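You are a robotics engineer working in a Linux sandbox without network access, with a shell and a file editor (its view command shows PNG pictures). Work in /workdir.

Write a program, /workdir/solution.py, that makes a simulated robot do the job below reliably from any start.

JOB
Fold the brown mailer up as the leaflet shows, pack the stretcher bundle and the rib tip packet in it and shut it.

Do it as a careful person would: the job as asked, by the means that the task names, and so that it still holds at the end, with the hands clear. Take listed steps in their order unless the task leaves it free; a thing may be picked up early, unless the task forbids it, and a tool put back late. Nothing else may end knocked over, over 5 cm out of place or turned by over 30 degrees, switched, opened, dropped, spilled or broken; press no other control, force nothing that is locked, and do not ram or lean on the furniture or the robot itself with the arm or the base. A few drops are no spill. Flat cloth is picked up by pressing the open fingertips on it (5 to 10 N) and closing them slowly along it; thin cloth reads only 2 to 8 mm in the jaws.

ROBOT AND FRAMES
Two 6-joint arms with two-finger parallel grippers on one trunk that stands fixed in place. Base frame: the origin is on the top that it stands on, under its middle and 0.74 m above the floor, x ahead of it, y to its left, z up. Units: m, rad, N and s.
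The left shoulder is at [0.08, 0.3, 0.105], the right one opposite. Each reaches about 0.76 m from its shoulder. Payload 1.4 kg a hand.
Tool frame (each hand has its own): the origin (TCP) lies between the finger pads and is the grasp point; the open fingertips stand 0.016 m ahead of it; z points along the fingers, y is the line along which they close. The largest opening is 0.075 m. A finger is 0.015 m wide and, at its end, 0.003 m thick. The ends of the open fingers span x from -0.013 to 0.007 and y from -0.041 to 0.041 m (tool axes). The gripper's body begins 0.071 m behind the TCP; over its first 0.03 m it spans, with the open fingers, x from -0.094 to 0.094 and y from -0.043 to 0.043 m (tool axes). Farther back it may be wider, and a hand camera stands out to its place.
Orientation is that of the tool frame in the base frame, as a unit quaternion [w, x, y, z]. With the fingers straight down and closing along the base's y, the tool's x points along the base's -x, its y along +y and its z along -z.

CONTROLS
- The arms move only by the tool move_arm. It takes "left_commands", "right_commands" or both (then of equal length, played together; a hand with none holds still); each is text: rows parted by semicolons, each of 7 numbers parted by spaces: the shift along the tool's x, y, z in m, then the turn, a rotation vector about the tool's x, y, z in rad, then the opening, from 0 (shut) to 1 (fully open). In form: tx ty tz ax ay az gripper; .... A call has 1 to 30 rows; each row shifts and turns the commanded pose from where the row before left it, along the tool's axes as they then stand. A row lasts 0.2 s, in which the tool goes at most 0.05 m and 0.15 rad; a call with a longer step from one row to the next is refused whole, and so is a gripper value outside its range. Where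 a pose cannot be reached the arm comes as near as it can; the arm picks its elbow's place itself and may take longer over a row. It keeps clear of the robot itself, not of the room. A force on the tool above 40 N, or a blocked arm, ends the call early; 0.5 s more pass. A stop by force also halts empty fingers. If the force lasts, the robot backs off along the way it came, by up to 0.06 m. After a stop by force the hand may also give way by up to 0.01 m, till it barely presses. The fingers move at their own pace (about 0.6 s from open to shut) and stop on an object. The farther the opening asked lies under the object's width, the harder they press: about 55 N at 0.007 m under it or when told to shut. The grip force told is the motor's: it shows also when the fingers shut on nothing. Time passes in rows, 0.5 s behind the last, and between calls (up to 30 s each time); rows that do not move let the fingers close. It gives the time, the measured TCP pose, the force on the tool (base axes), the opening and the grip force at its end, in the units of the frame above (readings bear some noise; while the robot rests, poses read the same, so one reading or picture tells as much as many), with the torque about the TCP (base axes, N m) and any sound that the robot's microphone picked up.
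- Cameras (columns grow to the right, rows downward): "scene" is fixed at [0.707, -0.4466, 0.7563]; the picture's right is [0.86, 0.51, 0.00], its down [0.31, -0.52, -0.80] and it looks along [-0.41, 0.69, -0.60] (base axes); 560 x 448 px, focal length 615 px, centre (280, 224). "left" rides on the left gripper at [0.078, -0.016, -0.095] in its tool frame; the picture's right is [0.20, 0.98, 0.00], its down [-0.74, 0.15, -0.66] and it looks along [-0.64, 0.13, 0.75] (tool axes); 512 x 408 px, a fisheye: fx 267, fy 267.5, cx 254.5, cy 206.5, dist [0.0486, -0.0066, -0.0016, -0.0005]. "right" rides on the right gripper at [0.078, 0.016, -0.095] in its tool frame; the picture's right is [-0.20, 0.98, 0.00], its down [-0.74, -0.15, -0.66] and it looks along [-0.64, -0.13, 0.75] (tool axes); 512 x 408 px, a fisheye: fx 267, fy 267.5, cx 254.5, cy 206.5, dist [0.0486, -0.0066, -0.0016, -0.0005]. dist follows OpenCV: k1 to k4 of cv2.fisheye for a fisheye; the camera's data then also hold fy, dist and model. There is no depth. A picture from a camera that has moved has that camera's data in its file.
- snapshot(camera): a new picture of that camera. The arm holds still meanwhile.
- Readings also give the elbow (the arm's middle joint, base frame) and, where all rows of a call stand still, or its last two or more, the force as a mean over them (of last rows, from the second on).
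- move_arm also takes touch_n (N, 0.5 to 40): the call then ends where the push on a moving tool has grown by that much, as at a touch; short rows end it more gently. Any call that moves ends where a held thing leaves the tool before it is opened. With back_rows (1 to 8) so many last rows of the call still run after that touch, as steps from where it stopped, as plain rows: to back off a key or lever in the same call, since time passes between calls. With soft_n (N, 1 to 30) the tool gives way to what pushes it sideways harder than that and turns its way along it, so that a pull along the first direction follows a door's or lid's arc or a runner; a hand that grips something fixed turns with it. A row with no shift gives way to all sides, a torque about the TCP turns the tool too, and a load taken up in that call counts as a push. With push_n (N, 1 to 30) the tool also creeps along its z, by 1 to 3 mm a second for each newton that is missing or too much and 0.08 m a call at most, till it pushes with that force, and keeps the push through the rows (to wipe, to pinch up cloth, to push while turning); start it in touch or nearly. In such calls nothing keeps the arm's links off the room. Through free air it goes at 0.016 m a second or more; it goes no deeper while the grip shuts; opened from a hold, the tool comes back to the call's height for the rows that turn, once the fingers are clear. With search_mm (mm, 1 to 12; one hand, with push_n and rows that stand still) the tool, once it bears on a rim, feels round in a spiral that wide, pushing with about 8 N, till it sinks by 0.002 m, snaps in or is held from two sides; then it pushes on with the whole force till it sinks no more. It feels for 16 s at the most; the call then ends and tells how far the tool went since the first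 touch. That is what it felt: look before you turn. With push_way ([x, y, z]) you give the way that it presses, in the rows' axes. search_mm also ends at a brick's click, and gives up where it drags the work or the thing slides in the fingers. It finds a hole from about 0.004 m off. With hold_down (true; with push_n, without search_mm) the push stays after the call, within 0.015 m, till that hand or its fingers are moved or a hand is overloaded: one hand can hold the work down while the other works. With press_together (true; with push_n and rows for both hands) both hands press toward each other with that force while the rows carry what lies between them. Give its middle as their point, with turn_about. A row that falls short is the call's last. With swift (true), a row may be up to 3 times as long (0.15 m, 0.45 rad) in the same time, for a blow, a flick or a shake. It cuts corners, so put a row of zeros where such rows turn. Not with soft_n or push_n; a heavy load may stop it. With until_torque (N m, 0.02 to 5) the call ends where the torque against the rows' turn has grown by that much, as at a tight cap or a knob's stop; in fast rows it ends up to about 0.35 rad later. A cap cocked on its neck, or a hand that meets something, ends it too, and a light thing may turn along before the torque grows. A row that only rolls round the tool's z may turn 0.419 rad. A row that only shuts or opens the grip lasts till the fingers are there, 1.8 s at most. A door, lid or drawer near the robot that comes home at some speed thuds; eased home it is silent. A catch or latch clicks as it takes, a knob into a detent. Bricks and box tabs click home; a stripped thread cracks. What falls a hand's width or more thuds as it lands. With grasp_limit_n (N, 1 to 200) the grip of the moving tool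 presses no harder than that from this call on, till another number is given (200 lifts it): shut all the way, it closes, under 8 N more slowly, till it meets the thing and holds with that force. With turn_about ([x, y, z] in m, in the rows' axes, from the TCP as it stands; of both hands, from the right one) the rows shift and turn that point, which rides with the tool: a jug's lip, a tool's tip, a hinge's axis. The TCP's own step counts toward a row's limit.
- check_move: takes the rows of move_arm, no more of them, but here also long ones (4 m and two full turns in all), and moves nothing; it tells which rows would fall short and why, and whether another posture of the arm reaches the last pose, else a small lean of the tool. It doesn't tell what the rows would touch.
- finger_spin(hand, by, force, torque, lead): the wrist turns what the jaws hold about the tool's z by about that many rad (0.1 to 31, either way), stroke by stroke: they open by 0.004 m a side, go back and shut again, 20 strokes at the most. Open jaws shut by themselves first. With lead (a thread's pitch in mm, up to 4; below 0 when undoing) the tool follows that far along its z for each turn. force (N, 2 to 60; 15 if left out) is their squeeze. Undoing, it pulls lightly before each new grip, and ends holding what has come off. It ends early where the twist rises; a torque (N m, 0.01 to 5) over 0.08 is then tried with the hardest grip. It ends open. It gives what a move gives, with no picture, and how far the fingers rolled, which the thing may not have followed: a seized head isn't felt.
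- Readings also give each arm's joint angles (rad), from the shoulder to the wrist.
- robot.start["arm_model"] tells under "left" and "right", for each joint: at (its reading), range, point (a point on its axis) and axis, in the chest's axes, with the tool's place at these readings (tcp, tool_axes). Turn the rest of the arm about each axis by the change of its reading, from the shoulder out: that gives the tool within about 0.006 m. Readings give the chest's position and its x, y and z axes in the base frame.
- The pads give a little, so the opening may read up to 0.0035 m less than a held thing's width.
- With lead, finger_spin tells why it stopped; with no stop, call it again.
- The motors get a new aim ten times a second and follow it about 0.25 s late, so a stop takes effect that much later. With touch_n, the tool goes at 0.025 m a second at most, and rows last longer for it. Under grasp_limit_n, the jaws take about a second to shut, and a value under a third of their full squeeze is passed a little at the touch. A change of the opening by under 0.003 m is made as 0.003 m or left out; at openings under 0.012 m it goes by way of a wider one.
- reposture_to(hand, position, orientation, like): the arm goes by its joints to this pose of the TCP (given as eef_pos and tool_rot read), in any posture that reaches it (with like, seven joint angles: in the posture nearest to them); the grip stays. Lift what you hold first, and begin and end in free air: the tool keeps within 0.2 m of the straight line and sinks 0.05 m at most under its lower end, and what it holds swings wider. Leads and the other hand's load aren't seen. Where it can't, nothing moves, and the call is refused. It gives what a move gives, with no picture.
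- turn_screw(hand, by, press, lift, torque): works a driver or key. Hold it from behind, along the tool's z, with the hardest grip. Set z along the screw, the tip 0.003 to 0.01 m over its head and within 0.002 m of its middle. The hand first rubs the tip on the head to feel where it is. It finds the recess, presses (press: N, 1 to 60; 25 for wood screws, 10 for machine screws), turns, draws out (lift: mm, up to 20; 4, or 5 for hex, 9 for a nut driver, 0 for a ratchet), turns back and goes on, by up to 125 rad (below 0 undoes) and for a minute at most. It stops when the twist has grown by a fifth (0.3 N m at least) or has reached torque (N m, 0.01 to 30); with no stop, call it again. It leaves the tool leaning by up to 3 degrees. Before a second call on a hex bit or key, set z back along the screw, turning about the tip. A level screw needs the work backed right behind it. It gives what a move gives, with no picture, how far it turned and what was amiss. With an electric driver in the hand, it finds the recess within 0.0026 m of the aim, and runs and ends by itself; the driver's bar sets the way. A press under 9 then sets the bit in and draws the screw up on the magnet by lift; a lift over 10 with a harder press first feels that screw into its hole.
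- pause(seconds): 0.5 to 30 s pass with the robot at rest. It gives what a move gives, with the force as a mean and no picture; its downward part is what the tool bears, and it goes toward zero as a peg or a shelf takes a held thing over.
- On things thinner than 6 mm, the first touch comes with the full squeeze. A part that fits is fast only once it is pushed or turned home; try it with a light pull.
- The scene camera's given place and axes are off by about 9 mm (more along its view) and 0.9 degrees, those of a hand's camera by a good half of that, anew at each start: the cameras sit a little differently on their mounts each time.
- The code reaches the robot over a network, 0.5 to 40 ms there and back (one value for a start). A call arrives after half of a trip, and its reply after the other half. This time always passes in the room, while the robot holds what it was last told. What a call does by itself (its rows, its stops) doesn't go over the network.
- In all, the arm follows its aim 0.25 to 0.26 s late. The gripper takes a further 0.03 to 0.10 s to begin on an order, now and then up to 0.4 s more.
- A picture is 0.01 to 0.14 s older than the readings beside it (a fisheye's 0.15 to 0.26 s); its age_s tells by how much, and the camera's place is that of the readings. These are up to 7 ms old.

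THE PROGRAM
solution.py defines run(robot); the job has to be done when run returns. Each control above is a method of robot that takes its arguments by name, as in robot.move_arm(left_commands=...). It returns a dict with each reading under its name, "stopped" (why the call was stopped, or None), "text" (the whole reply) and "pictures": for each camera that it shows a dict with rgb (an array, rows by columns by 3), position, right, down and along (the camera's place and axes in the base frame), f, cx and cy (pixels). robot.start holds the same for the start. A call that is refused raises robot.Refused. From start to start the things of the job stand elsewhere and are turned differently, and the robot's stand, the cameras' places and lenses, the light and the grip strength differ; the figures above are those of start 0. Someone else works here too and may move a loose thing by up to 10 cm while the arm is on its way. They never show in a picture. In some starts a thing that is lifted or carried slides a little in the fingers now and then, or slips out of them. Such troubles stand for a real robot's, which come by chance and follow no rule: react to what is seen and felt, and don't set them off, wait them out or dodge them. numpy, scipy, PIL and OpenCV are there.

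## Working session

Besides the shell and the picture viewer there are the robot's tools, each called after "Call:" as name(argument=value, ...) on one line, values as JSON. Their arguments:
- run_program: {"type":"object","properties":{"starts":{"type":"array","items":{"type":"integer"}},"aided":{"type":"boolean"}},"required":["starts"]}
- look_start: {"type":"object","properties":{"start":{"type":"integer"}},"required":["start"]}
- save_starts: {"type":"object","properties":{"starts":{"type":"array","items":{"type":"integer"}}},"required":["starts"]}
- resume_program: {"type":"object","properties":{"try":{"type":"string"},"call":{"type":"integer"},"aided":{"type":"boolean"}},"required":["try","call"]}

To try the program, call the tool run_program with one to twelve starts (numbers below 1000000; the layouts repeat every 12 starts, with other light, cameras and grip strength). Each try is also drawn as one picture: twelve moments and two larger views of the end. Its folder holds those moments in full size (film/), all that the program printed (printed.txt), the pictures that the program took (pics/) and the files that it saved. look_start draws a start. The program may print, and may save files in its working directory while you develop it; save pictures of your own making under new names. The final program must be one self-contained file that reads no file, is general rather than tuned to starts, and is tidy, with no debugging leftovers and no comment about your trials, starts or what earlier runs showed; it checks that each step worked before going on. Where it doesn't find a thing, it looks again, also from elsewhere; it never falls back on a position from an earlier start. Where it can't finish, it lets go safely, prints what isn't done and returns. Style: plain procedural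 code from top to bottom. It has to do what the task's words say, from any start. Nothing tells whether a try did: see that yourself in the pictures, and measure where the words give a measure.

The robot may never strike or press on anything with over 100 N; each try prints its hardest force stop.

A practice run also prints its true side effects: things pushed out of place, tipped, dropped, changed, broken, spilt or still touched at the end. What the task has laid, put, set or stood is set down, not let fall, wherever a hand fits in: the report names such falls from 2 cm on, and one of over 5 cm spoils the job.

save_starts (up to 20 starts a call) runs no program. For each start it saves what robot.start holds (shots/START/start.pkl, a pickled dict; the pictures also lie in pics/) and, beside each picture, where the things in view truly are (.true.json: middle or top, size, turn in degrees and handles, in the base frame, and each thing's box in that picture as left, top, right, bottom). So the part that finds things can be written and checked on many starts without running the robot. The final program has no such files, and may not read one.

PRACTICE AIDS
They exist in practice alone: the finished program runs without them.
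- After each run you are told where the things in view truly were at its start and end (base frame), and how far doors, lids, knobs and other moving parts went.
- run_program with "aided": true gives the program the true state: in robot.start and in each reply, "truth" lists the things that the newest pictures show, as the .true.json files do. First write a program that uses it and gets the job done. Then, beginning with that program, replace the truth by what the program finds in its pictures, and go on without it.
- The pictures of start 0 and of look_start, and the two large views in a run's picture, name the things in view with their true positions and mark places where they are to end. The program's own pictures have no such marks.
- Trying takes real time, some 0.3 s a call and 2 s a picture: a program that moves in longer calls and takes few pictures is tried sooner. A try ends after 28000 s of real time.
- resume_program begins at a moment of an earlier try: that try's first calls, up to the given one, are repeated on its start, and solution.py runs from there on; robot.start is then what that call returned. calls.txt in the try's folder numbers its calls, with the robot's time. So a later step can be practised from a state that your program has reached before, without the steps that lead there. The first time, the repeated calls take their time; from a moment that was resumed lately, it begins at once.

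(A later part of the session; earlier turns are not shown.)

Call:
run_program(starts=[61,85,97,109,70,82,106,118,65,101,105,100], aided=true)

```text
start 61: the program ran to its end; ended at 924 s after 385 calls; force stops 0; side effects: none; picture: runs/091_start61/film.png
truly, at the start (base frame, m): brown mailer middle [0.209, -0.174, 0.002], turned 92.0 degrees; stretcher bundle middle [0.059, 0.146, 0.018], turned -179.0 degrees; brown mailer inside top [0.205, -0.174, 0.003], turned 92.0 degrees; rib tip packet middle [0.202, 0.144, 0.019], turned 92.0 degrees; brown mailer left front ear middle [0.298, -0.292, 0.002], turned to -0.0 degrees (shut 90.0, open 0.0); brown mailer front wall middle [0.294, -0.171, 0.002], turned to -0.0 degrees (shut 90.0, open 0.0); brown mailer left outer wall middle [0.214, -0.306, 0.002], turned to -0.0 degrees (shut 90.0, open 0.0); brown mailer left wall top middle [0.215, -0.341, 0.002], turned to 0.0 degrees (shut 90.0, open 0.0); brown mailer left inner wall middle [0.216, -0.375, 0.002], turned to 0.0 degrees (shut 90.0, open 0.0); brown mailer left back ear middle [0.129, -0.298, 0.002], turned to 0.0 degrees (shut 90.0, open 0.0); brown mailer right front ear middle [0.289, -0.05, 0.002], turned to -0.0 degrees (shut 90.0, open 0.0); brown mailer back wall middle [0.124, -0.177, 0.002], turned to -0.0 degrees (shut 90.0, open 0.0); brown mailer right outer wall middle [0.205, -0.041, 0.002], turned to -0.0 degrees (shut 90.0, open 0.0); goods board middle [0.104, 0.146, 0.005], turned 89.0 degrees; brown mailer right inner wall middle [0.202, 0.028, 0.002], turned to 0.0 degrees (shut 90.0, open 0.0); brown mailer right wall top middle [0.203, -0.006, 0.002], turned to 0.0 degrees (shut 90.0, open 0.0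)
truly, at the end (base frame, m): brown mailer middle [0.28, -0.032, 0.002], turned 89.0 degrees; stretcher bundle middle [0.302, -0.028, 0.012], turned 89.0 degrees; rib tip packet middle [0.256, -0.061, 0.013], turned 92.0 degrees; brown mailer left wall top middle [0.279, -0.13, 0.065], turned to 81.1 degrees (shut 90.0, open 0.0); brown mailer left outer wall middle [0.279, -0.133, 0.033], turned to 89.6 degrees (shut 90.0, open 0.0); brown mailer left inner wall middle [0.279, -0.126, 0.035], turned to 98.2 degrees (shut 90.0, open 0.0); goods board middle [0.104, 0.147, 0.005], turned 90.0 degrees
truly, parts that move: brown mailer left front ear turns from 90 (shut) to 0 (open) degrees: -0 at the start, -27.8 to 172 on the way, 89.5 at the end; brown mailer front wall turns from 90 (shut) to 0 (open) degrees: -0 at the start, -2.7 to 148.3 on the way, 89.2 at the end; brown mailer left outer wall turns from 90 (shut) to 0 (open) degrees: -0 at the start, -0.7 to 90.4 on the way, 89.6 at the end; brown mailer left wall top turns from 90 (shut) to 0 (open) degrees: 0 at the start, 0 to 99.5 on the way, 81.1 at the end; brown mailer left inner wall turns from 90 (shut) to 0 (open) degrees: 0 at the start, 0 to 110.3 on the way, 98.2 at the end; brown mailer left back ear turns from 90 (shut) to 0 (open) degrees: 0 at the start, -3.2 to 172 on the way, 89.5 at the end; brown mailer right front ear turns from 90 (shut) to 0 (open) degrees: -0 at the start, -27.8 to 172 on the way, 89.5 at the end; brown mailer back wall turns from 90 (shut) to 0 (open) degrees: -0 at the start, -0.2 to 142.3 on the way, 91.2 at the end
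all done 385 []

start 85: the program ran to its end; ended at 929 s after 398 calls; force stops 0; side effects: none; picture: runs/091_start85/film.png
truly, at the start (base frame, m): brown mailer middle [0.209, -0.174, 0.002], turned 92.0 degrees; stretcher bundle middle [0.059, 0.146, 0.018], turned -179.0 degrees; brown mailer inside top [0.205, -0.174, 0.003], turned 92.0 degrees; rib tip packet middle [0.202, 0.144, 0.019], turned 92.0 degrees; brown mailer left front ear middle [0.298, -0.292, 0.002], turned to -0.0 degrees (shut 90.0, open 0.0); brown mailer front wall middle [0.294, -0.171, 0.002], turned to -0.0 degrees (shut 90.0, open 0.0); brown mailer left outer wall middle [0.214, -0.306, 0.002], turned to -0.0 degrees (shut 90.0, open 0.0); brown mailer left wall top middle [0.215, -0.341, 0.002], turned to 0.0 degrees (shut 90.0, open 0.0); brown mailer left inner wall middle [0.216, -0.375, 0.002], turned to 0.0 degrees (shut 90.0, open 0.0); brown mailer left back ear middle [0.129, -0.298, 0.002], turned to 0.0 degrees (shut 90.0, open 0.0); brown mailer right front ear middle [0.289, -0.05, 0.002], turned to -0.0 degrees (shut 90.0, open 0.0); brown mailer back wall middle [0.124, -0.177, 0.002], turned to -0.0 degrees (shut 90.0, open 0.0); brown mailer right outer wall middle [0.205, -0.041, 0.002], turned to -0.0 degrees (shut 90.0, open 0.0); goods board middle [0.104, 0.146, 0.005], turned 89.0 degrees; brown mailer right inner wall middle [0.202, 0.028, 0.002], turned to 0.0 degrees (shut 90.0, open 0.0); brown mailer right wall top middle [0.203, -0.006, 0.002], turned to 0.0 degrees (shut 90.0, open 0.0)
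truly, at the end (base frame, m): brown mailer middle [0.254, -0.032, 0.002], turned 92.0 degrees; stretcher bundle middle [0.277, -0.021, 0.012], turned 94.0 degrees; brown mailer left wall top middle [0.258, -0.129, 0.065], turned to 82.8 degrees (shut 90.0, open 0.0); brown mailer left outer wall middle [0.258, -0.133, 0.033], turned to 89.6 degrees (shut 90.0, open 0.0); brown mailer left inner wall middle [0.258, -0.125, 0.034], turned to 96.5 degrees (shut 90.0, open 0.0); goods board middle [0.104, 0.149, 0.005], turned 91.0 degrees
truly, parts that move: brown mailer left front ear turns from 90 (shut) to 0 (open) degrees: -0 at the start, -27.6 to 172 on the way, 89.5 at the end; brown mailer front wall turns from 90 (shut) to 0 (open) degrees: -0 at the start, -3 to 147.8 on the way, 89.2 at the end; brown mailer left outer wall turns from 90 (shut) to 0 (open) degrees: -0 at the start, -0.9 to 90.4 on the way, 89.6 at the end; brown mailer left wall top turns from 90 (shut) to 0 (open) degrees: 0 at the start, 0 to 99.5 on the way, 82.8 at the end; brown mailer left inner wall turns from 90 (shut) to 0 (open) degrees: 0 at the start, 0 to 108.2 on the way, 96.5 at the end; brown mailer left back ear turns from 90 (shut) to 0 (open) degrees: 0 at the start, -2.8 to 172 on the way, 89.5 at the end; brown mailer right front ear turns from 90 (shut) to 0 (open) degrees: -0 at the start, -27.6 to 172 on the way, 89.5 at the end; brown mailer back wall turns from 90 (shut) to 0 (open) degrees: -0 at the start, -0.4 to 141.8 on the way, 91.2 at the end
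all done 398 []

start 97: the program ran to its end; ended at 836 s after 359 calls; force stops 0; side effects: spares tips on the floor; picture: runs/091_start97/film.png
truly, at the start (base frame, m): brown mailer middle [0.209, -0.174, 0.002], turned 92.0 degrees; stretcher bundle middle [0.059, 0.146, 0.018], turned -179.0 degrees; brown mailer inside top [0.205, -0.174, 0.003], turned 92.0 degrees; rib tip packet middle [0.202, 0.144, 0.019], turned 92.0 degrees; brown mailer left front ear middle [0.298, -0.292, 0.002], turned to -0.0 degrees (shut 90.0, open 0.0); brown mailer front wall middle [0.294, -0.171, 0.002], turned to -0.0 degrees (shut 90.0, open 0.0); brown mailer left outer wall middle [0.214, -0.306, 0.002], turned to -0.0 degrees (shut 90.0, open 0.0); brown mailer left wall top middle [0.215, -0.341, 0.002], turned to 0.0 degrees (shut 90.0, open 0.0); brown mailer left inner wall middle [0.216, -0.375, 0.002], turned to 0.0 degrees (shut 90.0, open 0.0); brown mailer left back ear middle [0.129, -0.298, 0.002], turned to 0.0 degrees (shut 90.0, open 0.0); brown mailer right front ear middle [0.289, -0.05, 0.002], turned to -0.0 degrees (shut 90.0, open 0.0); brown mailer back wall middle [0.124, -0.177, 0.002], turned to -0.0 degrees (shut 90.0, open 0.0); brown mailer right outer wall middle [0.205, -0.041, 0.002], turned to -0.0 degrees (shut 90.0, open 0.0); goods board middle [0.104, 0.146, 0.005], turned 89.0 degrees; brown mailer left lid wing middle [0.044, -0.292, 0.002], turned to 0.0 degrees (shut 90.0, open 0.0); brown mailer right back ear middle [0.121, -0.055, 0.002], turned to 0.0 degrees (shut 90.0, open 0.0)
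truly, at the end (base frame, m): brown mailer middle [0.38, 0.118, -0.659], turned 122.0 degrees; stretcher bundle middle [0.058, 0.163, 0.018], turned -177.0 degrees; brown mailer inside top [0.383, 0.12, -0.657], turned 122.0 degrees; goods board middle [0.103, 0.147, 0.005], turned 91.0 degrees
truly, parts that move: brown mailer left front ear turns from 90 (shut) to 0 (open) degrees: -0 at the start, -27.8 to 172 on the way, 89.5 at the end; brown mailer front wall turns from 90 (shut) to 0 (open) degrees: -0 at the start, -3.1 to 148.1 on the way, 90.5 at the end; brown mailer left outer wall turns from 90 (shut) to 0 (open) degrees: -0 at the start, -0.9 to 90.4 on the way, 89.6 at the end; brown mailer left wall top turns from 90 (shut) to 0 (open) degrees: 0 at the start, -0.1 to 99.4 on the way, 81.3 at the end; brown mailer left inner wall turns from 90 (shut) to 0 (open) degrees: 0 at the start, -0.1 to 109.4 on the way, 98 at the end; brown mailer left back ear turns from 90 (shut) to 0 (open) degrees: 0 at the start, -3.1 to 172 on the way, 89.5 at the end; brown mailer right front ear turns from 90 (shut) to 0 (open) degrees: -0 at the start, -27.8 to 172 on the way, 89.5 at the end; brown mailer back wall turns from 90 (shut) to 0 (open) degrees: -0 at the start, -0.4 to 142.1 on the way, 90.4 at the end
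FAILED in the second good: Failed('the mailer is nowhere to be seen') 359 ["305 the second good: a move ended early: row 1 (row 1: the arm would meet the robot's body; short by 0.027 m and 0.017 rad).", '333 the second good: the mailer is not where it should be.']

start 109: the program ran to its end; ended at 3 s after 3 calls; force stops 0; side effects: none; picture: runs/091_start109/film.png
truly, at the start (base frame, m): brown mailer middle [0.209, -0.174, 0.002], turned 92.0 degrees; stretcher bundle middle [0.059, 0.146, 0.018], turned -179.0 degrees; brown mailer inside top [0.205, -0.174, 0.003], turned 92.0 degrees; rib tip packet middle [0.202, 0.144, 0.019], turned 92.0 degrees; brown mailer left front ear middle [0.298, -0.292, 0.002], turned to -0.0 degrees (shut 90.0, open 0.0); brown mailer front wall middle [0.294, -0.171, 0.002], turned to -0.0 degrees (shut 90.0, open 0.0); brown mailer left outer wall middle [0.214, -0.306, 0.002], turned to -0.0 degrees (shut 90.0, open 0.0); brown mailer left wall top middle [0.215, -0.341, 0.002], turned to 0.0 degrees (shut 90.0, open 0.0); brown mailer left inner wall middle [0.216, -0.375, 0.002], turned to 0.0 degrees (shut 90.0, open 0.0); brown mailer left back ear middle [0.129, -0.298, 0.002], turned to 0.0 degrees (shut 90.0, open 0.0); brown mailer right front ear middle [0.289, -0.05, 0.002], turned to -0.0 degrees (shut 90.0, open 0.0); brown mailer back wall middle [0.124, -0.177, 0.002], turned to -0.0 degrees (shut 90.0, open 0.0); brown mailer right outer wall middle [0.205, -0.041, 0.002], turned to -0.0 degrees (shut 90.0, open 0.0); goods board middle [0.104, 0.146, 0.005], turned 89.0 degrees; brown mailer left lid wing middle [0.044, -0.292, 0.002], turned to 0.0 degrees (shut 90.0,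 open 0.0); brown mailer right back ear middle [0.121, -0.055, 0.002], turned to 0.0 degrees (shut 90.0, open 0.0)
truly, at the end (base frame, m): brown mailer middle [0.209, -0.174, 0.002], turned 92.0 degrees; stretcher bundle middle [0.059, 0.146, 0.018], turned -179.0 degrees; brown mailer inside top [0.205, -0.174, 0.003], turned 92.0 degrees; rib tip packet middle [0.202, 0.144, 0.019], turned 92.0 degrees; brown mailer left inner wall middle [0.216, -0.375, 0.002], turned to 0.0 degrees (shut 90.0, open 0.0); brown mailer left wall top middle [0.215, -0.341, 0.002], turned to 0.0 degrees (shut 90.0, open 0.0); red rosette middle [0.065, 0.625, 0.021], turned 90.0 degrees; brown mailer left outer wall middle [0.214, -0.306, 0.002], turned to -0.0 degrees (shut 90.0, open 0.0); square blue handle middle [0.065, 0.685, 0.037], turned 90.0 degrees; brown mailer left front ear middle [0.298, -0.292, 0.002], turned to -0.0 degrees (shut 90.0, open 0.0); brown mailer left back ear middle [0.129, -0.298, 0.002], turned to 0.0 degrees (shut 90.0, open 0.0); buffer spring middle [0.0, 0.625, 0.022], turned 90.0 degrees; peg board middle [0.0, 0.655, 0.02], turned 90.0 degrees; brown mailer left lid wing middle [0.044, -0.292, 0.002], turned to 0.0 degrees (shut 90.0, open 0.0); brown mailer front wall middle [0.294, -0.171, 0.002], turned to -0.0 degrees (shut 90.0, open 0.0); brown mailer back wall middle [0.124, -0.177, 0.002], turned to -0.0 degrees (shut 90.0, open 0.0)
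truly, parts that move: brown mailer left front ear turns from 90 (shut) to 0 (open) degrees: -0 at the start, -0 to -0 on the way, -0 at the end; brown mailer front wall turns from 90 (shut) to 0 (open) degrees: -0 at the start, -0 to -0 on the way, -0 at the end; brown mailer left outer wall turns from 90 (shut) to 0 (open) degrees: -0 at the start, -0 to -0 on the way, -0 at the end; brown mailer left wall top turns from 90 (shut) to 0 (open) degrees: 0 at the start, 0 to 0 on the way, 0 at the end; brown mailer left inner wall turns from 90 (shut) to 0 (open) degrees: 0 at the start, 0 to 0 on the way, 0 at the end; brown mailer left back ear turns from 90 (shut) to 0 (open) degrees: 0 at the start, 0 to 0 on the way, 0 at the end; brown mailer right front ear turns from 90 (shut) to 0 (open) degrees: -0 at the start, -0 to -0 on the way, -0 at the end; brown mailer back wall turns from 90 (shut) to 0 (open) degrees: -0 at the start, -0 to -0 on the way, -0 at the end
FAILED in start: Failed('the table is not in view') 3 []

start 70: the program ran to its end; ended at 788 s after 328 calls; force stops 1, the hardest at 40 N; side effects: spares box on the floor; picture: runs/091_start70/film.png
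truly, at the start (base frame, m): brown mailer middle [0.238, -0.134, 0.002], turned 110.0 degrees; stretcher bundle middle [0.125, 0.153, 0.018], turned -172.0 degrees; brown mailer inside top [0.234, -0.135, 0.003], turned 110.0 degrees; rib tip packet middle [0.267, 0.168, 0.019], turned 99.0 degrees; brown mailer left front ear middle [0.359, -0.219, 0.002], turned to -0.0 degrees (shut 90.0, open 0.0); brown mailer left inner wall middle [0.307, -0.323, 0.002], turned to 0.0 degrees (shut 90.0, open 0.0); brown mailer left wall top middle [0.295, -0.291, 0.002], turned to 0.0 degrees (shut 90.0, open 0.0); brown mailer left outer wall middle [0.283, -0.258, 0.002], turned to -0.0 degrees (shut 90.0, open 0.0); brown mailer left back ear middle [0.201, -0.276, 0.002], turned to 0.0 degrees (shut 90.0, open 0.0); brown mailer front wall middle [0.318, -0.104, 0.002], turned to 0.0 degrees (shut 90.0, open 0.0); goods board middle [0.17, 0.158, 0.005], turned 96.0 degrees; brown mailer back wall middle [0.157, -0.163, 0.002], turned to -0.0 degrees (shut 90.0, open 0.0); brown mailer left lid wing middle [0.117, -0.298, 0.002], turned to 0.0 degrees (shut 90.0, open 0.0); brown mailer right front ear middle [0.275, 0.009, 0.002], turned to -0.0 degrees (shut 90.0, open 0.0); brown mailer lid middle [0.079, -0.192, 0.002], turned to -0.0 degrees (shut 90.0, open 0.0); brown mailer right outer wall middle [0.192, -0.009, 0.002], turned to -0.0 degrees (shut 90.0, open 0.0)
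truly, at the end (base frame, m): brown mailer middle [0.452, -0.215, -0.738], turned 93.0 degrees; stretcher bundle middle [0.492, -0.196, -0.728], turned 93.0 degrees; brown mailer inside top [0.448, -0.215, -0.737], turned 93.0 degrees; rib tip packet middle [0.448, -0.164, -0.727], turned 97.0 degrees; red rosette middle [0.115, 0.575, 0.021], turned 90.0 degrees; square blue handle middle [0.115, 0.635, 0.037], turned 90.0 degrees; buffer spring middle [0.05, 0.575, 0.022], turned 90.0 degrees; peg board middle [0.05, 0.605, 0.02], turned 90.0 degrees; top notch middle [0.05, 0.635, 0.016], turned 90.0 degrees; short shaft middle [-0.015, 0.575, 0.097], turned 90.0 degrees; goods board middle [0.169, 0.16, 0.005], turned 96.0 degrees; yellow tip cup middle [0.115, 0.875, 0.018], turned 90.0 degrees; brown ferrule middle [0.05, 0.875, 0.028], turned 90.0 degrees; peg board middle [0.05, 0.905, 0.011], turned 90.0 degrees
truly, parts that move: brown mailer left front ear turns from 90 (shut) to 0 (open) degrees: -0 at the start, -27.5 to 172 on the way, 89.5 at the end; brown mailer left inner wall turns from 90 (shut) to 0 (open) degrees: 0 at the start, 0 to 107.7 on the way, 94.9 at the end; brown mailer left wall top turns from 90 (shut) to 0 (open) degrees: 0 at the start, 0 to 99.5 on the way, 84.5 at the end; brown mailer left outer wall turns from 90 (shut) to 0 (open) degrees: -0 at the start, -0.7 to 90.4 on the way, 89.6 at the end; brown mailer left back ear turns from 90 (shut) to 0 (open) degrees: 0 at the start, -4.2 to 172 on the way, 89.5 at the end; brown mailer front wall turns from 90 (shut) to 0 (open) degrees: 0 at the start, -2.6 to 147.8 on the way, 90.7 at the end; brown mailer back wall turns from 90 (shut) to 0 (open) degrees: -0 at the start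, -0.4 to 143.7 on the way, 89.9 at the end; brown mailer left lid wing turns from 90 (shut) to 0 (open) degrees: 0 at the start, -1.4 to 2.2 on the way, 1.6 at the end
FAILED in the tuck flap: RuntimeError('enough') 328 ['290 the tuck flap: the right hand has no hold of the card.', '309 the tuck flap: the mailer is not where it should be.', '328 the tuck flap: the mailer is not where it should be.']

start 82: the program ran to its end; ended at 896 s after 370 calls; force stops 0; side effects: none; picture: runs/091_start82/film.png
truly, at the start (base frame, m): brown mailer middle [0.238, -0.134, 0.002], turned 110.0 degrees; stretcher bundle middle [0.125, 0.153, 0.018], turned -172.0 degrees; brown mailer inside top [0.234, -0.135, 0.003], turned 110.0 degrees; rib tip packet middle [0.267, 0.168, 0.019], turned 99.0 degrees; brown mailer left front ear middle [0.359, -0.219, 0.002], turned to -0.0 degrees (shut 90.0, open 0.0); brown mailer left inner wall middle [0.307, -0.323, 0.002], turned to 0.0 degrees (shut 90.0, open 0.0); brown mailer left wall top middle [0.295, -0.291, 0.002], turned to 0.0 degrees (shut 90.0, open 0.0); brown mailer left outer wall middle [0.283, -0.258, 0.002], turned to -0.0 degrees (shut 90.0, open 0.0); brown mailer left back ear middle [0.201, -0.276, 0.002], turned to 0.0 degrees (shut 90.0, open 0.0); brown mailer front wall middle [0.318, -0.104, 0.002], turned to 0.0 degrees (shut 90.0, open 0.0); goods board middle [0.17, 0.158, 0.005], turned 96.0 degrees; brown mailer back wall middle [0.157, -0.163, 0.002], turned to -0.0 degrees (shut 90.0, open 0.0); brown mailer left lid wing middle [0.117, -0.298, 0.002], turned to 0.0 degrees (shut 90.0, open 0.0); brown mailer right front ear middle [0.275, 0.009, 0.002], turned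 to -0.0 degrees (shut 90.0, open 0.0); brown mailer lid middle [0.079, -0.192, 0.002], turned to -0.0 degrees (shut 90.0, open 0.0); brown mailer right outer wall middle [0.192, -0.009, 0.002], turned to -0.0 degrees (shut 90.0, open 0.0)
truly, at the end (base frame, m): brown mailer middle [0.277, -0.026, 0.002], turned 88.0 degrees; stretcher bundle middle [0.297, -0.032, 0.012], turned 89.0 degrees; rib tip packet middle [0.252, -0.009, 0.013], turned 88.0 degrees; red rosette middle [0.115, 0.575, 0.021], turned 90.0 degrees; square blue handle middle [0.115, 0.635, 0.037], turned 90.0 degrees; peg board middle [0.05, 0.605, 0.02], turned 90.0 degrees; top notch middle [0.05, 0.635, 0.016], turned 90.0 degrees; short shaft middle [-0.015, 0.575, 0.097], turned 90.0 degrees; goods board middle [0.169, 0.159, 0.005], turned 96.0 degrees; red cloth middle [-0.193, -0.645, 0.021], its own corners [[-0.143, -0.751, 0.015], [-0.197, -0.682, 0.001], [-0.126, -0.496, 0.001], [-0.231, -0.697, 0.001]], 27% lying open; brown ferrule middle [0.05, 0.875, 0.028], turned 90.0 degrees; brown mailer left wall top middle [0.274, -0.124, 0.065], turned to 81.4 degrees (shut 90.0, open 0.0); brown mailer left outer wall middle [0.274, -0.127, 0.033], turned to 89.6 degrees (shut 90.0, open 0.0); silver top cap middle [0.115, 0.935, 0.023], turned 90.0 degrees; peg board middle [0.05, 0.905, 0.011], turned 90.0 degrees
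truly, parts that move: brown mailer left front ear turns from 90 (shut) to 0 (open) degrees: -0 at the start, -27.2 to 172 on the way, 89.5 at the end; brown mailer left inner wall turns from 90 (shut) to 0 (open) degrees: 0 at the start, 0 to 101.6 on the way, 97.8 at the end; brown mailer left wall top turns from 90 (shut) to 0 (open) degrees: 0 at the start, 0 to 99.5 on the way, 81.4 at the end; brown mailer left outer wall turns from 90 (shut) to 0 (open) degrees: -0 at the start, -0.4 to 90.4 on the way, 89.6 at the end; brown mailer left back ear turns from 90 (shut) to 0 (open) degrees: 0 at the start, -3.4 to 172 on the way, 89.5 at the end; brown mailer front wall turns from 90 (shut) to 0 (open) degrees: 0 at the start, -2.9 to 147.7 on the way, 89.2 at the end; brown mailer back wall turns from 90 (shut) to 0 (open) degrees: -0 at the start, -0.3 to 143.4 on the way, 91.2 at the end; brown mailer left lid wing turns from 90 (shut) to 0 (open) degrees: 0 at the start, 0 to 172 on the way, 89.1 at the end
all done 370 []

start 106: the program ran to its end; ended at 887 s after 374 calls; force stops 0; side effects: none; picture: runs/091_start106/film.png
truly, at the start (base frame, m): brown mailer middle [0.238, -0.134, 0.002], turned 110.0 degrees; stretcher bundle middle [0.125, 0.153, 0.018], turned -172.0 degrees; brown mailer inside top [0.234, -0.135, 0.003], turned 110.0 degrees; rib tip packet middle [0.267, 0.168, 0.019], turned 99.0 degrees; brown mailer left front ear middle [0.359, -0.219, 0.002], turned to -0.0 degrees (shut 90.0, open 0.0); brown mailer left inner wall middle [0.307, -0.323, 0.002], turned to 0.0 degrees (shut 90.0, open 0.0); brown mailer left wall top middle [0.295, -0.291, 0.002], turned to 0.0 degrees (shut 90.0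, open 0.0); brown mailer left outer wall middle [0.283, -0.258, 0.002], turned to -0.0 degrees (shut 90.0, open 0.0); brown mailer left back ear middle [0.201, -0.276, 0.002], turned to 0.0 degrees (shut 90.0, open 0.0); brown mailer front wall middle [0.318, -0.104, 0.002], turned to 0.0 degrees (shut 90.0, open 0.0); goods board middle [0.17, 0.158, 0.005], turned 96.0 degrees; brown mailer back wall middle [0.157, -0.163, 0.002], turned to -0.0 degrees (shut 90.0, open 0.0); brown mailer left lid wing middle [0.117, -0.298, 0.002], turned to 0.0 degrees (shut 90.0, open 0.0); brown mailer right front ear middle [0.275, 0.009, 0.002], turned to -0.0 degrees (shut 90.0, open 0.0); brown mailer right inner wall middle [0.169, 0.056, 0.002], turned to 0.0 degrees (shut 90.0, open 0.0); brown mailer lid middle [0.079, -0.192, 0.002], turned to -0.0 degrees (shut 90.0, open 0.0)
truly, at the end (base frame, m): brown mailer middle [0.26, -0.028, 0.002], turned 90.0 degrees; stretcher bundle middle [0.284, -0.031, 0.012], turned 90.0 degrees; rib tip packet middle [0.237, -0.012, 0.013], turned 89.0 degrees; goods board middle [0.17, 0.158, 0.005], turned 96.0 degrees; brown mailer left wall top middle [0.261, -0.125, 0.065], turned to 82.3 degrees (shut 90.0, open 0.0); brown mailer left outer wall middle [0.261, -0.129, 0.033], turned to 89.6 degrees (shut 90.0, open 0.0); brown mailer left inner wall middle [0.261, -0.121, 0.034], turned to 97.0 degrees (shut 90.0, open 0.0)
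truly, parts that move: brown mailer left front ear turns from 90 (shut) to 0 (open) degrees: -0 at the start, -27.2 to 172 on the way, 89.5 at the end; brown mailer left inner wall turns from 90 (shut) to 0 (open) degrees: 0 at the start, 0 to 109.6 on the way, 97 at the end; brown mailer left wall top turns from 90 (shut) to 0 (open) degrees: 0 at the start, 0 to 99.4 on the way, 82.3 at the end; brown mailer left outer wall turns from 90 (shut) to 0 (open) degrees: -0 at the start, -0.9 to 90.4 on the way, 89.6 at the end; brown mailer left back ear turns from 90 (shut) to 0 (open) degrees: 0 at the start, -3 to 172 on the way, 89.5 at the end; brown mailer front wall turns from 90 (shut) to 0 (open) degrees: 0 at the start, -2.9 to 147.7 on the way, 89.2 at the end; brown mailer back wall turns from 90 (shut) to 0 (open) degrees: -0 at the start, -0.6 to 143.6 on the way, 91.2 at the end; brown mailer left lid wing turns from 90 (shut) to 0 (open) degrees: 0 at the start, -0.8 to 172 on the way, 89.1 at the end
all done 374 []

start 118: the program ran to its end; ended at 904 s after 381 calls; force stops 0; side effects: none; picture: runs/091_start118/film.png
truly, at the start (base frame, m): brown mailer middle [0.238, -0.134, 0.002], turned 110.0 degrees; stretcher bundle middle [0.125, 0.153, 0.018], turned -172.0 degrees; brown mailer inside top [0.234, -0.135, 0.003], turned 110.0 degrees; rib tip packet middle [0.267, 0.168, 0.019], turned 99.0 degrees; brown mailer left front ear middle [0.359, -0.219, 0.002], turned to -0.0 degrees (shut 90.0, open 0.0); brown mailer left inner wall middle [0.307, -0.323, 0.002], turned to 0.0 degrees (shut 90.0, open 0.0); brown mailer left wall top middle [0.295, -0.291, 0.002], turned to 0.0 degrees (shut 90.0,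 open 0.0); brown mailer left outer wall middle [0.283, -0.258, 0.002], turned to -0.0 degrees (shut 90.0, open 0.0); brown mailer left back ear middle [0.201, -0.276, 0.002], turned to 0.0 degrees (shut 90.0, open 0.0); brown mailer front wall middle [0.318, -0.104, 0.002], turned to 0.0 degrees (shut 90.0, open 0.0); goods board middle [0.17, 0.158, 0.005], turned 96.0 degrees; brown mailer back wall middle [0.157, -0.163, 0.002], turned to -0.0 degrees (shut 90.0, open 0.0); brown mailer left lid wing middle [0.117, -0.298, 0.002], turned to 0.0 degrees (shut 90.0, open 0.0); brown mailer right front ear middle [0.275, 0.009, 0.002], turned to -0.0 degrees (shut 90.0, open 0.0); brown mailer right inner wall middle [0.169, 0.056, 0.002], turned to 0.0 degrees (shut 90.0, open 0.0); brown mailer lid middle [0.079, -0.192, 0.002], turned to -0.0 degrees (shut 90.0, open 0.0)
truly, at the end (base frame, m): brown mailer middle [0.271, -0.027, 0.002], turned 91.0 degrees; stretcher bundle middle [0.29, -0.031, 0.012], turned 92.0 degrees; red rosette middle [0.115, 0.575, 0.021], turned 90.0 degrees; square blue handle middle [0.115, 0.635, 0.037], turned 90.0 degrees; buffer spring middle [0.05, 0.575, 0.022], turned 90.0 degrees; peg board middle [0.05, 0.605, 0.02], turned 90.0 degrees; top notch middle [0.05, 0.635, 0.016], turned 90.0 degrees; short shaft middle [-0.015, 0.575, 0.097], turned 90.0 degrees; goods board middle [0.17, 0.158, 0.005], turned 96.0 degrees; brown mailer left wall top middle [0.272, -0.125, 0.065], turned to 83.9 degrees (shut 90.0, open 0.0); brown mailer left inner wall middle [0.272, -0.121, 0.034], turned to 95.4 degrees (shut 90.0, open 0.0)
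truly, parts that move: brown mailer left front ear turns from 90 (shut) to 0 (open) degrees: -0 at the start, -27.8 to 172 on the way, 89.5 at the end; brown mailer left inner wall turns from 90 (shut) to 0 (open) degrees: 0 at the start, 0 to 106.7 on the way, 95.4 at the end; brown mailer left wall top turns from 90 (shut) to 0 (open) degrees: 0 at the start, 0 to 99.4 on the way, 83.9 at the end; brown mailer left outer wall turns from 90 (shut) to 0 (open) degrees: -0 at the start, -0.7 to 90.4 on the way, 89.6 at the end; brown mailer left back ear turns from 90 (shut) to 0 (open) degrees: 0 at the start, -3 to 172 on the way, 89.5 at the end; brown mailer front wall turns from 90 (shut) to 0 (open) degrees: 0 at the start, -2.8 to 147.9 on the way, 89.2 at the end; brown mailer back wall turns from 90 (shut) to 0 (open) degrees: -0 at the start, -0.6 to 142.9 on the way, 91.2 at the end; brown mailer left lid wing turns from 90 (shut) to 0 (open) degrees: 0 at the start, 0 to 172 on the way, 89.1 at the end
all done 381 []

start 65: the program ran to its end; ended at 1217 s after 543 calls; force stops 0; side effects: none; picture: runs/091_start65/film.png
truly, at the start (base frame, m): brown mailer middle [0.166, 0.118, 0.002], turned 87.0 degrees; stretcher bundle middle [0.071, 0.634, 0.018], turned 77.0 degrees; brown mailer inside top [0.162, 0.118, 0.003], turned 87.0 degrees; rib tip packet middle [0.034, 0.496, 0.019], turned -12.0 degrees; brown mailer right front ear middle [0.258, 0.234, 0.002], turned to -0.0 degrees (shut 90.0, open 0.0); brown mailer right inner wall middle [0.178, 0.319, 0.002], turned to 0.0 degrees (shut 90.0, open 0.0); brown mailer right wall top middle [0.176, 0.285, 0.002], turned to 0.0 degrees (shut 90.0, open 0.0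); brown mailer right outer wall middle [0.174, 0.25, 0.002], turned to -0.0 degrees (shut 90.0, open 0.0); brown mailer front wall middle [0.251, 0.113, 0.002], turned to 0.0 degrees (shut 90.0, open 0.0); brown mailer right back ear middle [0.09, 0.244, 0.002], turned to 0.0 degrees (shut 90.0, open 0.0); brown mailer left inner wall middle [0.154, -0.084, 0.002], turned to 0.0 degrees (shut 90.0, open 0.0); brown mailer left front ear middle [0.243, -0.008, 0.002], turned to -0.0 degrees (shut 90.0, open 0.0); brown mailer left wall top middle [0.156, -0.049, 0.002], turned to 0.0 degrees (shut 90.0, open 0.0); brown mailer back wall middle [0.081, 0.123, 0.002], turned to -0.0 degrees (shut 90.0, open 0.0); brown mailer left outer wall middle [0.158, -0.015, 0.002], turned to -0.0 degrees (shut 90.0, open 0.0); brown mailer right lid wing middle [0.004, 0.24, 0.002], turned to 0.0 degrees (shut 90.0, open 0.0)
truly, at the end (base frame, m): brown mailer middle [0.258, 0.02, 0.002], turned 89.0 degrees; stretcher bundle middle [0.298, 0.036, 0.014], turned -91.0 degrees; rib tip packet middle [0.237, 0.048, 0.013], turned 83.0 degrees; goods board middle [0.059, 0.59, 0.005], turned -15.0 degrees; white tray middle [-0.245, 0.665, 0.015], turned 90.0 degrees; brown mailer left wall top middle [0.257, -0.077, 0.065], turned to 82.4 degrees (shut 90.0, open 0.0)
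truly, parts that move: brown mailer right front ear turns from 90 (shut) to 0 (open) degrees: -0 at the start, -27.8 to 172 on the way, 89.5 at the end; brown mailer right inner wall turns from 90 (shut) to 0 (open) degrees: 0 at the start, 0 to 110.3 on the way, 95.4 at the end; brown mailer right wall top turns from 90 (shut) to 0 (open) degrees: 0 at the start, 0 to 99.6 on the way, 83.9 at the end; brown mailer right outer wall turns from 90 (shut) to 0 (open) degrees: -0 at the start, -0.9 to 90.4 on the way, 89.6 at the end; brown mailer front wall turns from 90 (shut) to 0 (open) degrees: 0 at the start, -2.9 to 148.3 on the way, 89.2 at the end; brown mailer right back ear turns from 90 (shut) to 0 (open) degrees: 0 at the start, -1.5 to 172 on the way, 89.5 at the end; brown mailer left inner wall turns from 90 (shut) to 0 (open) degrees: 0 at the start, 0 to 110.6 on the way, 96.9 at the end; brown mailer left front ear turns from 90 (shut) to 0 (open) degrees: -0 at the start, -27.8 to 172 on the way, 89.5 at the end
all done 543 ['331 the second good: the stretcher bundle is nowhere to be seen.', '405 the second good: the mailer is not where it should be.']

start 101: the program ran to its end; ended at 910 s after 389 calls; force stops 0; side effects: none; picture: runs/091_start101/film.png
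truly, at the start (base frame, m): brown mailer middle [0.166, 0.118, 0.002], turned 87.0 degrees; brown mailer inside top [0.162, 0.118, 0.003], turned 87.0 degrees; rib tip packet middle [0.034, 0.496, 0.019], turned -12.0 degrees; brown mailer right front ear middle [0.258, 0.234, 0.002], turned to -0.0 degrees (shut 90.0, open 0.0); brown mailer right inner wall middle [0.178, 0.319, 0.002], turned to 0.0 degrees (shut 90.0, open 0.0); brown mailer right wall top middle [0.176, 0.285, 0.002], turned to 0.0 degrees (shut 90.0, open 0.0); brown mailer right outer wall middle [0.174, 0.25, 0.002], turned to -0.0 degrees (shut 90.0, open 0.0); brown mailer front wall middle [0.251, 0.113, 0.002], turned to 0.0 degrees (shut 90.0, open 0.0); brown mailer right back ear middle [0.09, 0.244, 0.002], turned to 0.0 degrees (shut 90.0, open 0.0); brown mailer left inner wall middle [0.154, -0.084, 0.002], turned to 0.0 degrees (shut 90.0, open 0.0); brown mailer left front ear middle [0.243, -0.008, 0.002], turned to -0.0 degrees (shut 90.0, open 0.0); brown mailer left wall top middle [0.156, -0.049, 0.002], turned to 0.0 degrees (shut 90.0, open 0.0); brown mailer back wall middle [0.081, 0.123, 0.002], turned to -0.0 degrees (shut 90.0, open 0.0); brown mailer left outer wall middle [0.158, -0.015, 0.002], turned to -0.0 degrees (shut 90.0, open 0.0); brown mailer right lid wing middle [0.004, 0.24, 0.002], turned to 0.0 degrees (shut 90.0, open 0.0); brown mailer lid middle [-0.003, 0.128, 0.002], turned to -0.0 degrees (shut 90.0, open 0.0)
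truly, at the end (base frame, m): brown mailer middle [0.251, 0.023, 0.002], turned 90.0 degrees; stretcher bundle middle [0.271, 0.025, 0.012], turned -90.0 degrees; rib tip packet middle [0.225, 0.043, 0.013], turned 89.0 degrees; goods board middle [0.059, 0.59, 0.005], turned -15.0 degrees; brown mailer right wall top middle [0.251, 0.121, 0.065], turned to 81.7 degrees (shut 90.0, open 0.0); brown mailer right outer wall middle [0.251, 0.124, 0.033], turned to 89.6 degrees (shut 90.0, open 0.0); brown mailer right inner wall middle [0.251, 0.117, 0.035], turned to 97.5 degrees (shut 90.0, open 0.0); brown mailer right lid wing middle [0.25, 0.113, 0.039], turned to 89.1 degrees (shut 90.0, open 0.0)
truly, parts that move: brown mailer right front ear turns from 90 (shut) to 0 (open) degrees: -0 at the start, -27.8 to 172 on the way, 89.5 at the end; brown mailer right inner wall turns from 90 (shut) to 0 (open) degrees: 0 at the start, 0 to 102.5 on the way, 97.5 at the end; brown mailer right wall top turns from 90 (shut) to 0 (open) degrees: 0 at the start, 0 to 99.4 on the way, 81.7 at the end; brown mailer right outer wall turns from 90 (shut) to 0 (open) degrees: -0 at the start, -0.8 to 90.4 on the way, 89.6 at the end; brown mailer front wall turns from 90 (shut) to 0 (open) degrees: 0 at the start, -3 to 148.4 on the way, 89.2 at the end; brown mailer right back ear turns from 90 (shut) to 0 (open) degrees: 0 at the start, -2.8 to 172 on the way, 89.5 at the end; brown mailer left inner wall turns from 90 (shut) to 0 (open) degrees: 0 at the start, 0 to 110.3 on the way, 97.1 at the end; brown mailer left front ear turns from 90 (shut) to 0 (open) degrees: -0 at the start, -27.8 to 172 on the way, 89.5 at the end
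all done 389 []

start 105: the program ran to its end; ended at 898 s after 387 calls; force stops 0; side effects: none; picture: runs/091_start105/film.png
truly, at the start (base frame, m): brown mailer middle [0.242, 0.159, 0.002], turned 69.0 degrees; stretcher bundle middle [0.211, 0.468, 0.018], turned -124.0 degrees; brown mailer inside top [0.238, 0.16, 0.003], turned 69.0 degrees; rib tip packet middle [0.296, 0.584, 0.019], turned 147.0 degrees; brown mailer right front ear middle [0.364, 0.242, 0.002], turned to -0.0 degrees (shut 90.0, open 0.0); brown mailer right wall top middle [0.302, 0.315, 0.002], turned to 0.0 degrees (shut 90.0, open 0.0); brown mailer right inner wall middle [0.314, 0.347, 0.002], turned to 0.0 degrees (shut 90.0, open 0.0); brown mailer right outer wall middle [0.289, 0.282, 0.002], turned to -0.0 degrees (shut 90.0, open 0.0); brown mailer front wall middle [0.322, 0.128, 0.002], turned to 0.0 degrees (shut 90.0, open 0.0); brown mailer right back ear middle [0.207, 0.302, 0.002], turned to 0.0 degrees (shut 90.0, open 0.0); brown mailer back wall middle [0.162, 0.189, 0.002], turned to -0.0 degrees (shut 90.0, open 0.0); goods board middle [0.238, 0.505, 0.005], turned 144.0 degrees; brown mailer right lid wing middle [0.124, 0.324, 0.002], turned to 0.0 degrees (shut 90.0, open 0.0); brown mailer left front ear middle [0.278, 0.015, 0.002], turned to -0.0 degrees (shut 90.0, open 0.0); brown mailer lid middle [0.084, 0.219, 0.002], turned to -0.0 degrees (shut 90.0, open 0.0); brown mailer left outer wall middle [0.195, 0.035, 0.002], turned to -0.0 degrees (shut 90.0, open 0.0)
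truly, at the end (base frame, m): brown mailer middle [0.288, 0.026, 0.002], turned 88.0 degrees; stretcher bundle middle [0.309, 0.022, 0.012], turned 89.0 degrees; rib tip packet middle [0.264, 0.044, 0.013], turned -94.0 degrees; goods board middle [0.238, 0.505, 0.005], turned 144.0 degrees; brown mailer right wall top middle [0.291, 0.124, 0.065], turned to 81.1 degrees (shut 90.0, open 0.0); brown mailer right outer wall middle [0.291, 0.127, 0.033], turned to 89.6 degrees (shut 90.0, open 0.0); brown mailer right inner wall middle [0.291, 0.12, 0.035], turned to 98.2 degrees (shut 90.0, open 0.0); brown mailer right lid wing middle [0.289, 0.116, 0.039], turned to 89.1 degrees (shut 90.0, open 0.0); white tray middle [-0.145, 0.565, 0.015], turned 90.0 degrees; red rosette middle [0.165, 0.925, 0.021], turned 90.0 degrees
truly, parts that move: brown mailer right front ear turns from 90 (shut) to 0 (open) degrees: -0 at the start, -27.8 to 172 on the way, 89.5 at the end; brown mailer right wall top turns from 90 (shut) to 0 (open) degrees: 0 at the start, 0 to 99.5 on the way, 81.1 at the end; brown mailer right inner wall turns from 90 (shut) to 0 (open) degrees: 0 at the start, 0 to 110.6 on the way, 98.2 at the end; brown mailer right outer wall turns from 90 (shut) to 0 (open) degrees: -0 at the start, -0.8 to 90.4 on the way, 89.6 at the end; brown mailer front wall turns from 90 (shut) to 0 (open) degrees: 0 at the start, -2.8 to 148.2 on the way, 89.2 at the end; brown mailer right back ear turns from 90 (shut) to 0 (open) degrees: 0 at the start, -2.6 to 172 on the way, 89.5 at the end; brown mailer back wall turns from 90 (shut) to 0 (open) degrees: -0 at the start, -0.4 to 143.6 on the way, 91.2 at the end; brown mailer right lid wing turns from 90 (shut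) to 0 (open) degrees: 0 at the start, 0 to 172 on the way, 89.1 at the end
all done 387 []

start 100: the program ran to its end; ended at 898 s after 380 calls; force stops 0; side effects: none; picture: runs/091_start100/film.png
truly, at the start (base frame, m): brown mailer middle [0.231, 0.214, 0.002], turned 75.0 degrees; stretcher bundle middle [0.092, 0.596, 0.018], turned 126.0 degrees; brown mailer inside top [0.227, 0.215, 0.003], turned 75.0 degrees; rib tip packet middle [0.172, 0.478, 0.019], turned 37.0 degrees; brown mailer right front ear middle [0.344, 0.31, 0.002], turned to -0.0 degrees (shut 90.0, open 0.0); brown mailer front wall middle [0.314, 0.192, 0.002], turned to 0.0 degrees (shut 90.0, open 0.0); brown mailer right outer wall middle [0.265, 0.342, 0.002], turned to -0.0 degrees (shut 90.0, open 0.0); brown mailer right wall top middle [0.274, 0.376, 0.002], turned to 0.0 degrees (shut 90.0, open 0.0); brown mailer right inner wall middle [0.283, 0.409, 0.002], turned to 0.0 degrees (shut 90.0, open 0.0); brown mailer right back ear middle [0.181, 0.353, 0.002], turned to 0.0 degrees (shut 90.0, open 0.0); brown mailer left front ear middle [0.281, 0.075, 0.002], turned to -0.0 degrees (shut 90.0, open 0.0); brown mailer back wall middle [0.148, 0.236, 0.002], turned to -0.0 degrees (shut 90.0, open 0.0); brown mailer left outer wall middle [0.197, 0.086, 0.002], turned to -0.0 degrees (shut 90.0, open 0.0); brown mailer right lid wing middle [0.096, 0.366, 0.002], turned to 0.0 degrees (shut 90.0, open 0.0); brown mailer left wall top middle [0.188, 0.052, 0.002], turned to 0.0 degrees (shut 90.0, open 0.0); brown mailer left back ear middle [0.119, 0.118, 0.002], turned to 0.0 degrees (shut 90.0, open 0.0)
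truly, at the end (base frame, m): brown mailer middle [0.291, 0.027, 0.002], turned 90.0 degrees; stretcher bundle middle [0.311, 0.025, 0.012], turned -91.0 degrees; rib tip packet middle [0.266, 0.046, 0.013], turned -91.0 degrees; goods board middle [0.117, 0.559, 0.005], turned 34.0 degrees; brown mailer right wall top middle [0.291, 0.125, 0.065], turned to 80.9 degrees (shut 90.0, open 0.0); brown mailer right outer wall middle [0.291, 0.128, 0.033], turned to 89.6 degrees (shut 90.0, open 0.0); brown mailer right inner wall middle [0.291, 0.121, 0.035], turned to 98.3 degrees (shut 90.0, open 0.0); brown mailer right lid wing middle [0.289, 0.117, 0.039], turned to 89.6 degrees (shut 90.0, open 0.0)
truly, parts that move: brown mailer right front ear turns from 90 (shut) to 0 (open) degrees: -0 at the start, -27.8 to 172 on the way, 89.5 at the end; brown mailer front wall turns from 90 (shut) to 0 (open) degrees: 0 at the start, -3 to 148.3 on the way, 89.2 at the end; brown mailer right outer wall turns from 90 (shut) to 0 (open) degrees: -0 at the start, -0.7 to 90.4 on the way, 89.6 at the end; brown mailer right wall top turns from 90 (shut) to 0 (open) degrees: 0 at the start, 0 to 99.4 on the way, 80.9 at the end; brown mailer right inner wall turns from 90 (shut) to 0 (open) degrees: 0 at the start, 0 to 110 on the way, 98.3 at the end; brown mailer right back ear turns from 90 (shut) to 0 (open) degrees: 0 at the start, -3.2 to 172 on the way, 89.5 at the end; brown mailer left front ear turns from 90 (shut) to 0 (open) degrees: -0 at the start, -27.8 to 172 on the way, 89.5 at the end; brown mailer back wall turns from 90 (shut) to 0 (open) degrees: -0 at the start, -0.3 to 143.3 on the way, 91.2 at the end
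all done 380 []
```

```bash
cd /workdir && grep -h "linger done" runs/091_*/log.txt | cut -c1-200; echo; cat runs/091_start109/log.txt | cut -c1-220; cat src/40_start.py
```

```text
380 == linger done t=898 box 279,27,0 th 0 |fw=89? bw=91? l=91? lt=88? Lfe=90? Lbe=90? Low=90 Lwt=81 Liw=98 Llw=90 Rfe=90? Rbe=90? Row=90? Rwt=83? Riw=97? Rlw=89?
389 == linger done t=910 box 241,26,0 th 0 |fw=89? bw=91? l=91? lt=88? Lfe=90? Lbe=90? Low=90 Lwt=82 Liw=98 Llw=89 Rfe=90? Rbe=90? Row=90? Rwt=82? Riw=97? Rlw=89?
387 == linger done t=898 box 270,28,0 th -2 |fw=89? bw=91? l=91? lt=88? Lfe=90? Lbe=90? Low=90 Lwt=81 Liw=98 Llw=89 Rfe=90? Rbe=90? Row=90? Rwt=82? Riw=97? Rlw=89?
374 == linger done t=887 box 269,-29,0 th 0 |fw=89? bw=91? l=91? lt=88? Lfe=90? Lbe=90? Low=90? Lwt=82? Liw=98? Llw=89? Rfe=90? Rbe=90? Row=90 Rwt=82 Riw=97 Rlw=89
381 == linger done t=904 box 279,-29,0 th 1 |fw=89? bw=91? l=91? lt=88? Lfe=90? Lbe=90? Low=90? Lwt=83? Liw=96? Llw=89? Rfe=90? Rbe=90? Row=90 Rwt=84 Riw=95 Rlw=89
385 == linger done t=924 box 275,-32,0 th -1 |fw=89? bw=91? l=91? lt=88? Lfe=90? Lbe=90? Low=90? Lwt=82? Liw=97? Llw=89? Rfe=90? Rbe=90? Row=90 Rwt=81 Riw=98 Rlw=89
543 == linger done t=1217 box 247,22,0 th -1 |fw=89? bw=91? l=91? lt=88? Lfe=90? Lbe=90? Low=90? Lwt=84? Liw=95? Llw=89? Rfe=90? Rbe=90? Row=90? Rwt=82 Riw=97? Rlw=89?
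370 == linger done t=896 box 285,-29,0 th -2 |fw=89? bw=91? l=91? lt=88? Lfe=90? Lbe=90? Low=90? Lwt=84? Liw=95? Llw=89? Rfe=90? Rbe=90? Row=90 Rwt=81 Riw=98 Rlw=89
398 == linger done t=929 box 249,-34,0 th 2 |fw=89? bw=91? l=91? lt=88? Lfe=90? Lbe=90? Low=90? Lwt=82? Liw=97? Llw=89? Rfe=90? Rbe=90? Row=90 Rwt=83 Riw=96 Rlw=89

Traceback (most recent call last):
  File "solution.py", line 2092, in practice
    D.tag='start'; wake(robot); calibrate(); info(); find_goods(); save('start')
                                ~~~~~~~~~^^
  File "solution.py", line 1007, in calibrate
    G.edge = find_table_edge(view, 0)
             ~~~~~~~~~~~~~~~^^^^^^^^^
  File "solution.py", line 647, in find_table_edge
    raise Failed('the table is not in view')
<run_path>.Failed: the table is not in view

3 FAILED box 209,-174,0 th 2 | | l tip [243 520 112] err [ 1  3 -3] 0deg w75.0 | r tip [ 245 -519  113] err [ 3 -2 -2] 0deg w75.0
# ---------------------------------------------------------------- getting ready

def gap_between(a, b):
    """How far apart two poses of the mailer are: m and degrees."""
    return np.linalg.norm(a[0] - b[0]), deg(np.linalg.norm(turn_of(a[1].T @ b[1])))


def best_parking(h, camera):
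    """How far an arm has to swing out, so as not to hide the work from a camera."""
    points = np.stack(np.meshgrid(np.linspace(0.1, 0.4, 10), np.linspace(-0.3, 0.3, 20), (0, 0.1)), -1).reshape(-1, 3)

    def shown(angle):
        arm = fine_balls(h, ik(h, *out_of_the_way(h, angle)[:2]), 1.0)
        return unhidden(SimpleNamespace(p=np.array(camera['position']), arms=arm), points).mean() - angle / 4000

    return max(range(50, 101, 10), key=shown)


def wake(robot):
    G.robot, G.reply, G.heard = robot, robot.start, ''
    G.scene, G.edge, G.box, G.folds, G.goods = None, 0.5, None, dict.fromkeys(PANELS, 0), {}
    G.holder, G.carried, G.board = None, None, np.zeros((1, 4))
    G.offset, G.calibrated = ({h: np.zeros(6) for h in SIDE} for _ in range(2))
    G.grip = {h: 1.0 for h in SIDE}
    G.command = {h: read_pose(h) for h in SIDE}
    G.aim = {h: Aim(*read_pose(h)) for h in SIDE}
    G.mount = {h: find_mount(h, robot.start['pictures'][h]) for h in SIDE}
    G.parking = {h: best_parking(h, robot.start['pictures']['scene']) for h in SIDE}
    for h in SIDE:
        anchor(h, parked(h))


def in_sight(h, aim, points):
    """Which points a hand's camera would show from an aim, clear of its own gripper."""
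    shift, turn = G.mount[h]
    view = SimpleNamespace(camera=G.robot.start['pictures'][h], p=aim.p + aim.R @ shift, R=aim.R @ turn)
    u, v = project(view, points).T
    return (np.abs(u - 256) < 235) & (v > 15) & (v < 300) & ((v < 200) | (np.abs(u - 256) < 70) | (np.abs(u - 256) > 160))


def survey_aims(h, box, count=6):
    """Poses from which a hand's camera sees much of the blank's outline, in postures as unlike as can be."""
    points, out, _ = rim_in_room(panel_poses(box, {}), slice(None))
    beside = points + 0.005 * out
    outline = points[(first_hit(panel_poses(box, {}), box[0] + Z, unit(beside - box[0] - Z))[0] < 0)
                     & (beside[:, 0] < G.edge - 0.02)]
    random, found = np.random.default_rng(0), []
    for _ in range(2500):
        p = V(random.uniform(0.19, 0.38), box[0][1] + random.uniform(-0.2, 0.2), random.uniform(0.08, 0.14))
        aim = Aim(p, downward(random.uniform(0, 360), random.uniform(0, 35), random.uniform(0, 360)))
        q = ik(h, aim.p, aim.R)
        joints, axes, _, _ = links(h, q)
        if joints[4, 0] > 0.17 and abs(q[0]) < 1.15 and room(h, aim) > 0.035:
            effect = np.hstack([np.cross(axes, p - joints) / 0.0015, axes / 0.007])
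            found.append((in_sight(h, aim, outline).sum(), aim, effect @ effect.T))
    found = sorted(found, key=lambda f: -f[0])[:max(count, len(found) // 4)]
    known, aims = np.eye(6), []
    while found and len(aims) < count:
        _, aim, gain = found.pop(int(np.argmax([np.linalg.slogdet(known + f[2])[1] - sum(
            1 / (0.1 + np.linalg.norm(turn_of(f[1].R.T @ a.R))) for a in aims) for f in found])))
        known = known + gain
        aims.append(aim)
    return aims


def sighting(h, found):
    """A hand's joint readings, the mailer's pose in its tool frame, and the weights for that pose's errors."""
    (p, R), (c, B) = tool(h), found.box
    lever = np.eye(6)
    lever[:3, 3:] = np.cross(np.eye(3), c - p).T
    spread = 16 * found.spread[:6, :6] + lever @ np.diag([0.0015] * 3 + [0.008] * 3) ** 2 @ lever.T
    return h, read_joints(h), R.T @ (c - p), R.T @ B, np.linalg.inv(np.linalg.cholesky(spread))


def survey(box):
    """Look at the blank with both hands."""
    sightings = []
    for h in SIDE:
        for aim in survey_aims(h, box):
            swing(h, aim)
            G.reply = G.robot.pause(seconds=0.5)
            view = look(h)
            guess = search_blank(view, heading_of(box[1]) + np.arange(-9, 10, 3), box[0])[0]
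            found = fit_mailer(view, guess, {}, ANYWHERE, spans=(30, 24, 16, 10, 6, 4, 3, 3))
            if found.support > max(60, 0.7 * found.traced):
                sightings.append(sighting(h, found))
        park(h)
    return sightings


def agree(sightings, box, doubt=0.02):
    """The blank's pose and the joints' offsets with which all sightings agree best."""
    def unpacked(x):
        return (box[0] + V(x[0], x[1], 0), Rz(x[2]) @ box[1]), {'left': x[3:9], 'right': x[9:15]}

    def errors(x):
        (c, B), offset = unpacked(x)
        found = [x[:3] / doubt, x[3:] / 0.03]
        for h, q, point, axes, weights in sightings:
            p, R = fk(h, q + offset[h])
            found.append(softened(weights @ np.r_[p + R @ point - c, turn_of(R @ axes @ B.T)], 3))
        return np.concatenate(found)

    return unpacked(least_squares(errors, np.zeros(15), x_scale=0.01).x)


def find_blank():
    """A picture of the scene camera and the blank's pose in it. Where it does not show, the arms make way."""
    for angle in (None, 100, 30):
        for h in SIDE if angle else ():
            G.parking[h] = angle
            park(h)
        view = look('scene')
        box, quality = search_blank(view)
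        found = fit_mailer(view, box, {}, ANYWHERE, spans=(8, 6, 4, 3, 2))
        if quality > 0.35 and found.support > 60:
            return view, found.box
    raise Failed('the flat mailer is not in view')


def calibrate():
    """Find the joints' offsets, the blank's pose and the scene camera's."""
    for _ in range(4):
        view, before = find_blank()
        G.edge = find_table_edge(view, 0)
        sightings = survey(levelled(before))
        view, after = find_blank()
        shift, turn = gap_between(before, after)
        if shift < 0.004 and turn < 1 and all(sum(s[0] == h for s in sightings) >= 3 for h in SIDE):
            break
    else:
        raise Failed('the hands could not see the blank lying still')
    G.box, G.calibrated = agree(sightings, levelled(before))
    for h in SIDE:
        set_offset(h, G.calibrated[h])
    turn = G.box[1] @ after[1].T
    G.scene = view.p, view.R = G.box[0] + turn @ (view.p - after[0]), turn @ view.R
    G.edge = find_table_edge(view, G.box[0][1] / 2)
    G.first = 'right' if G.box[0][1] > 0 else 'left'
```

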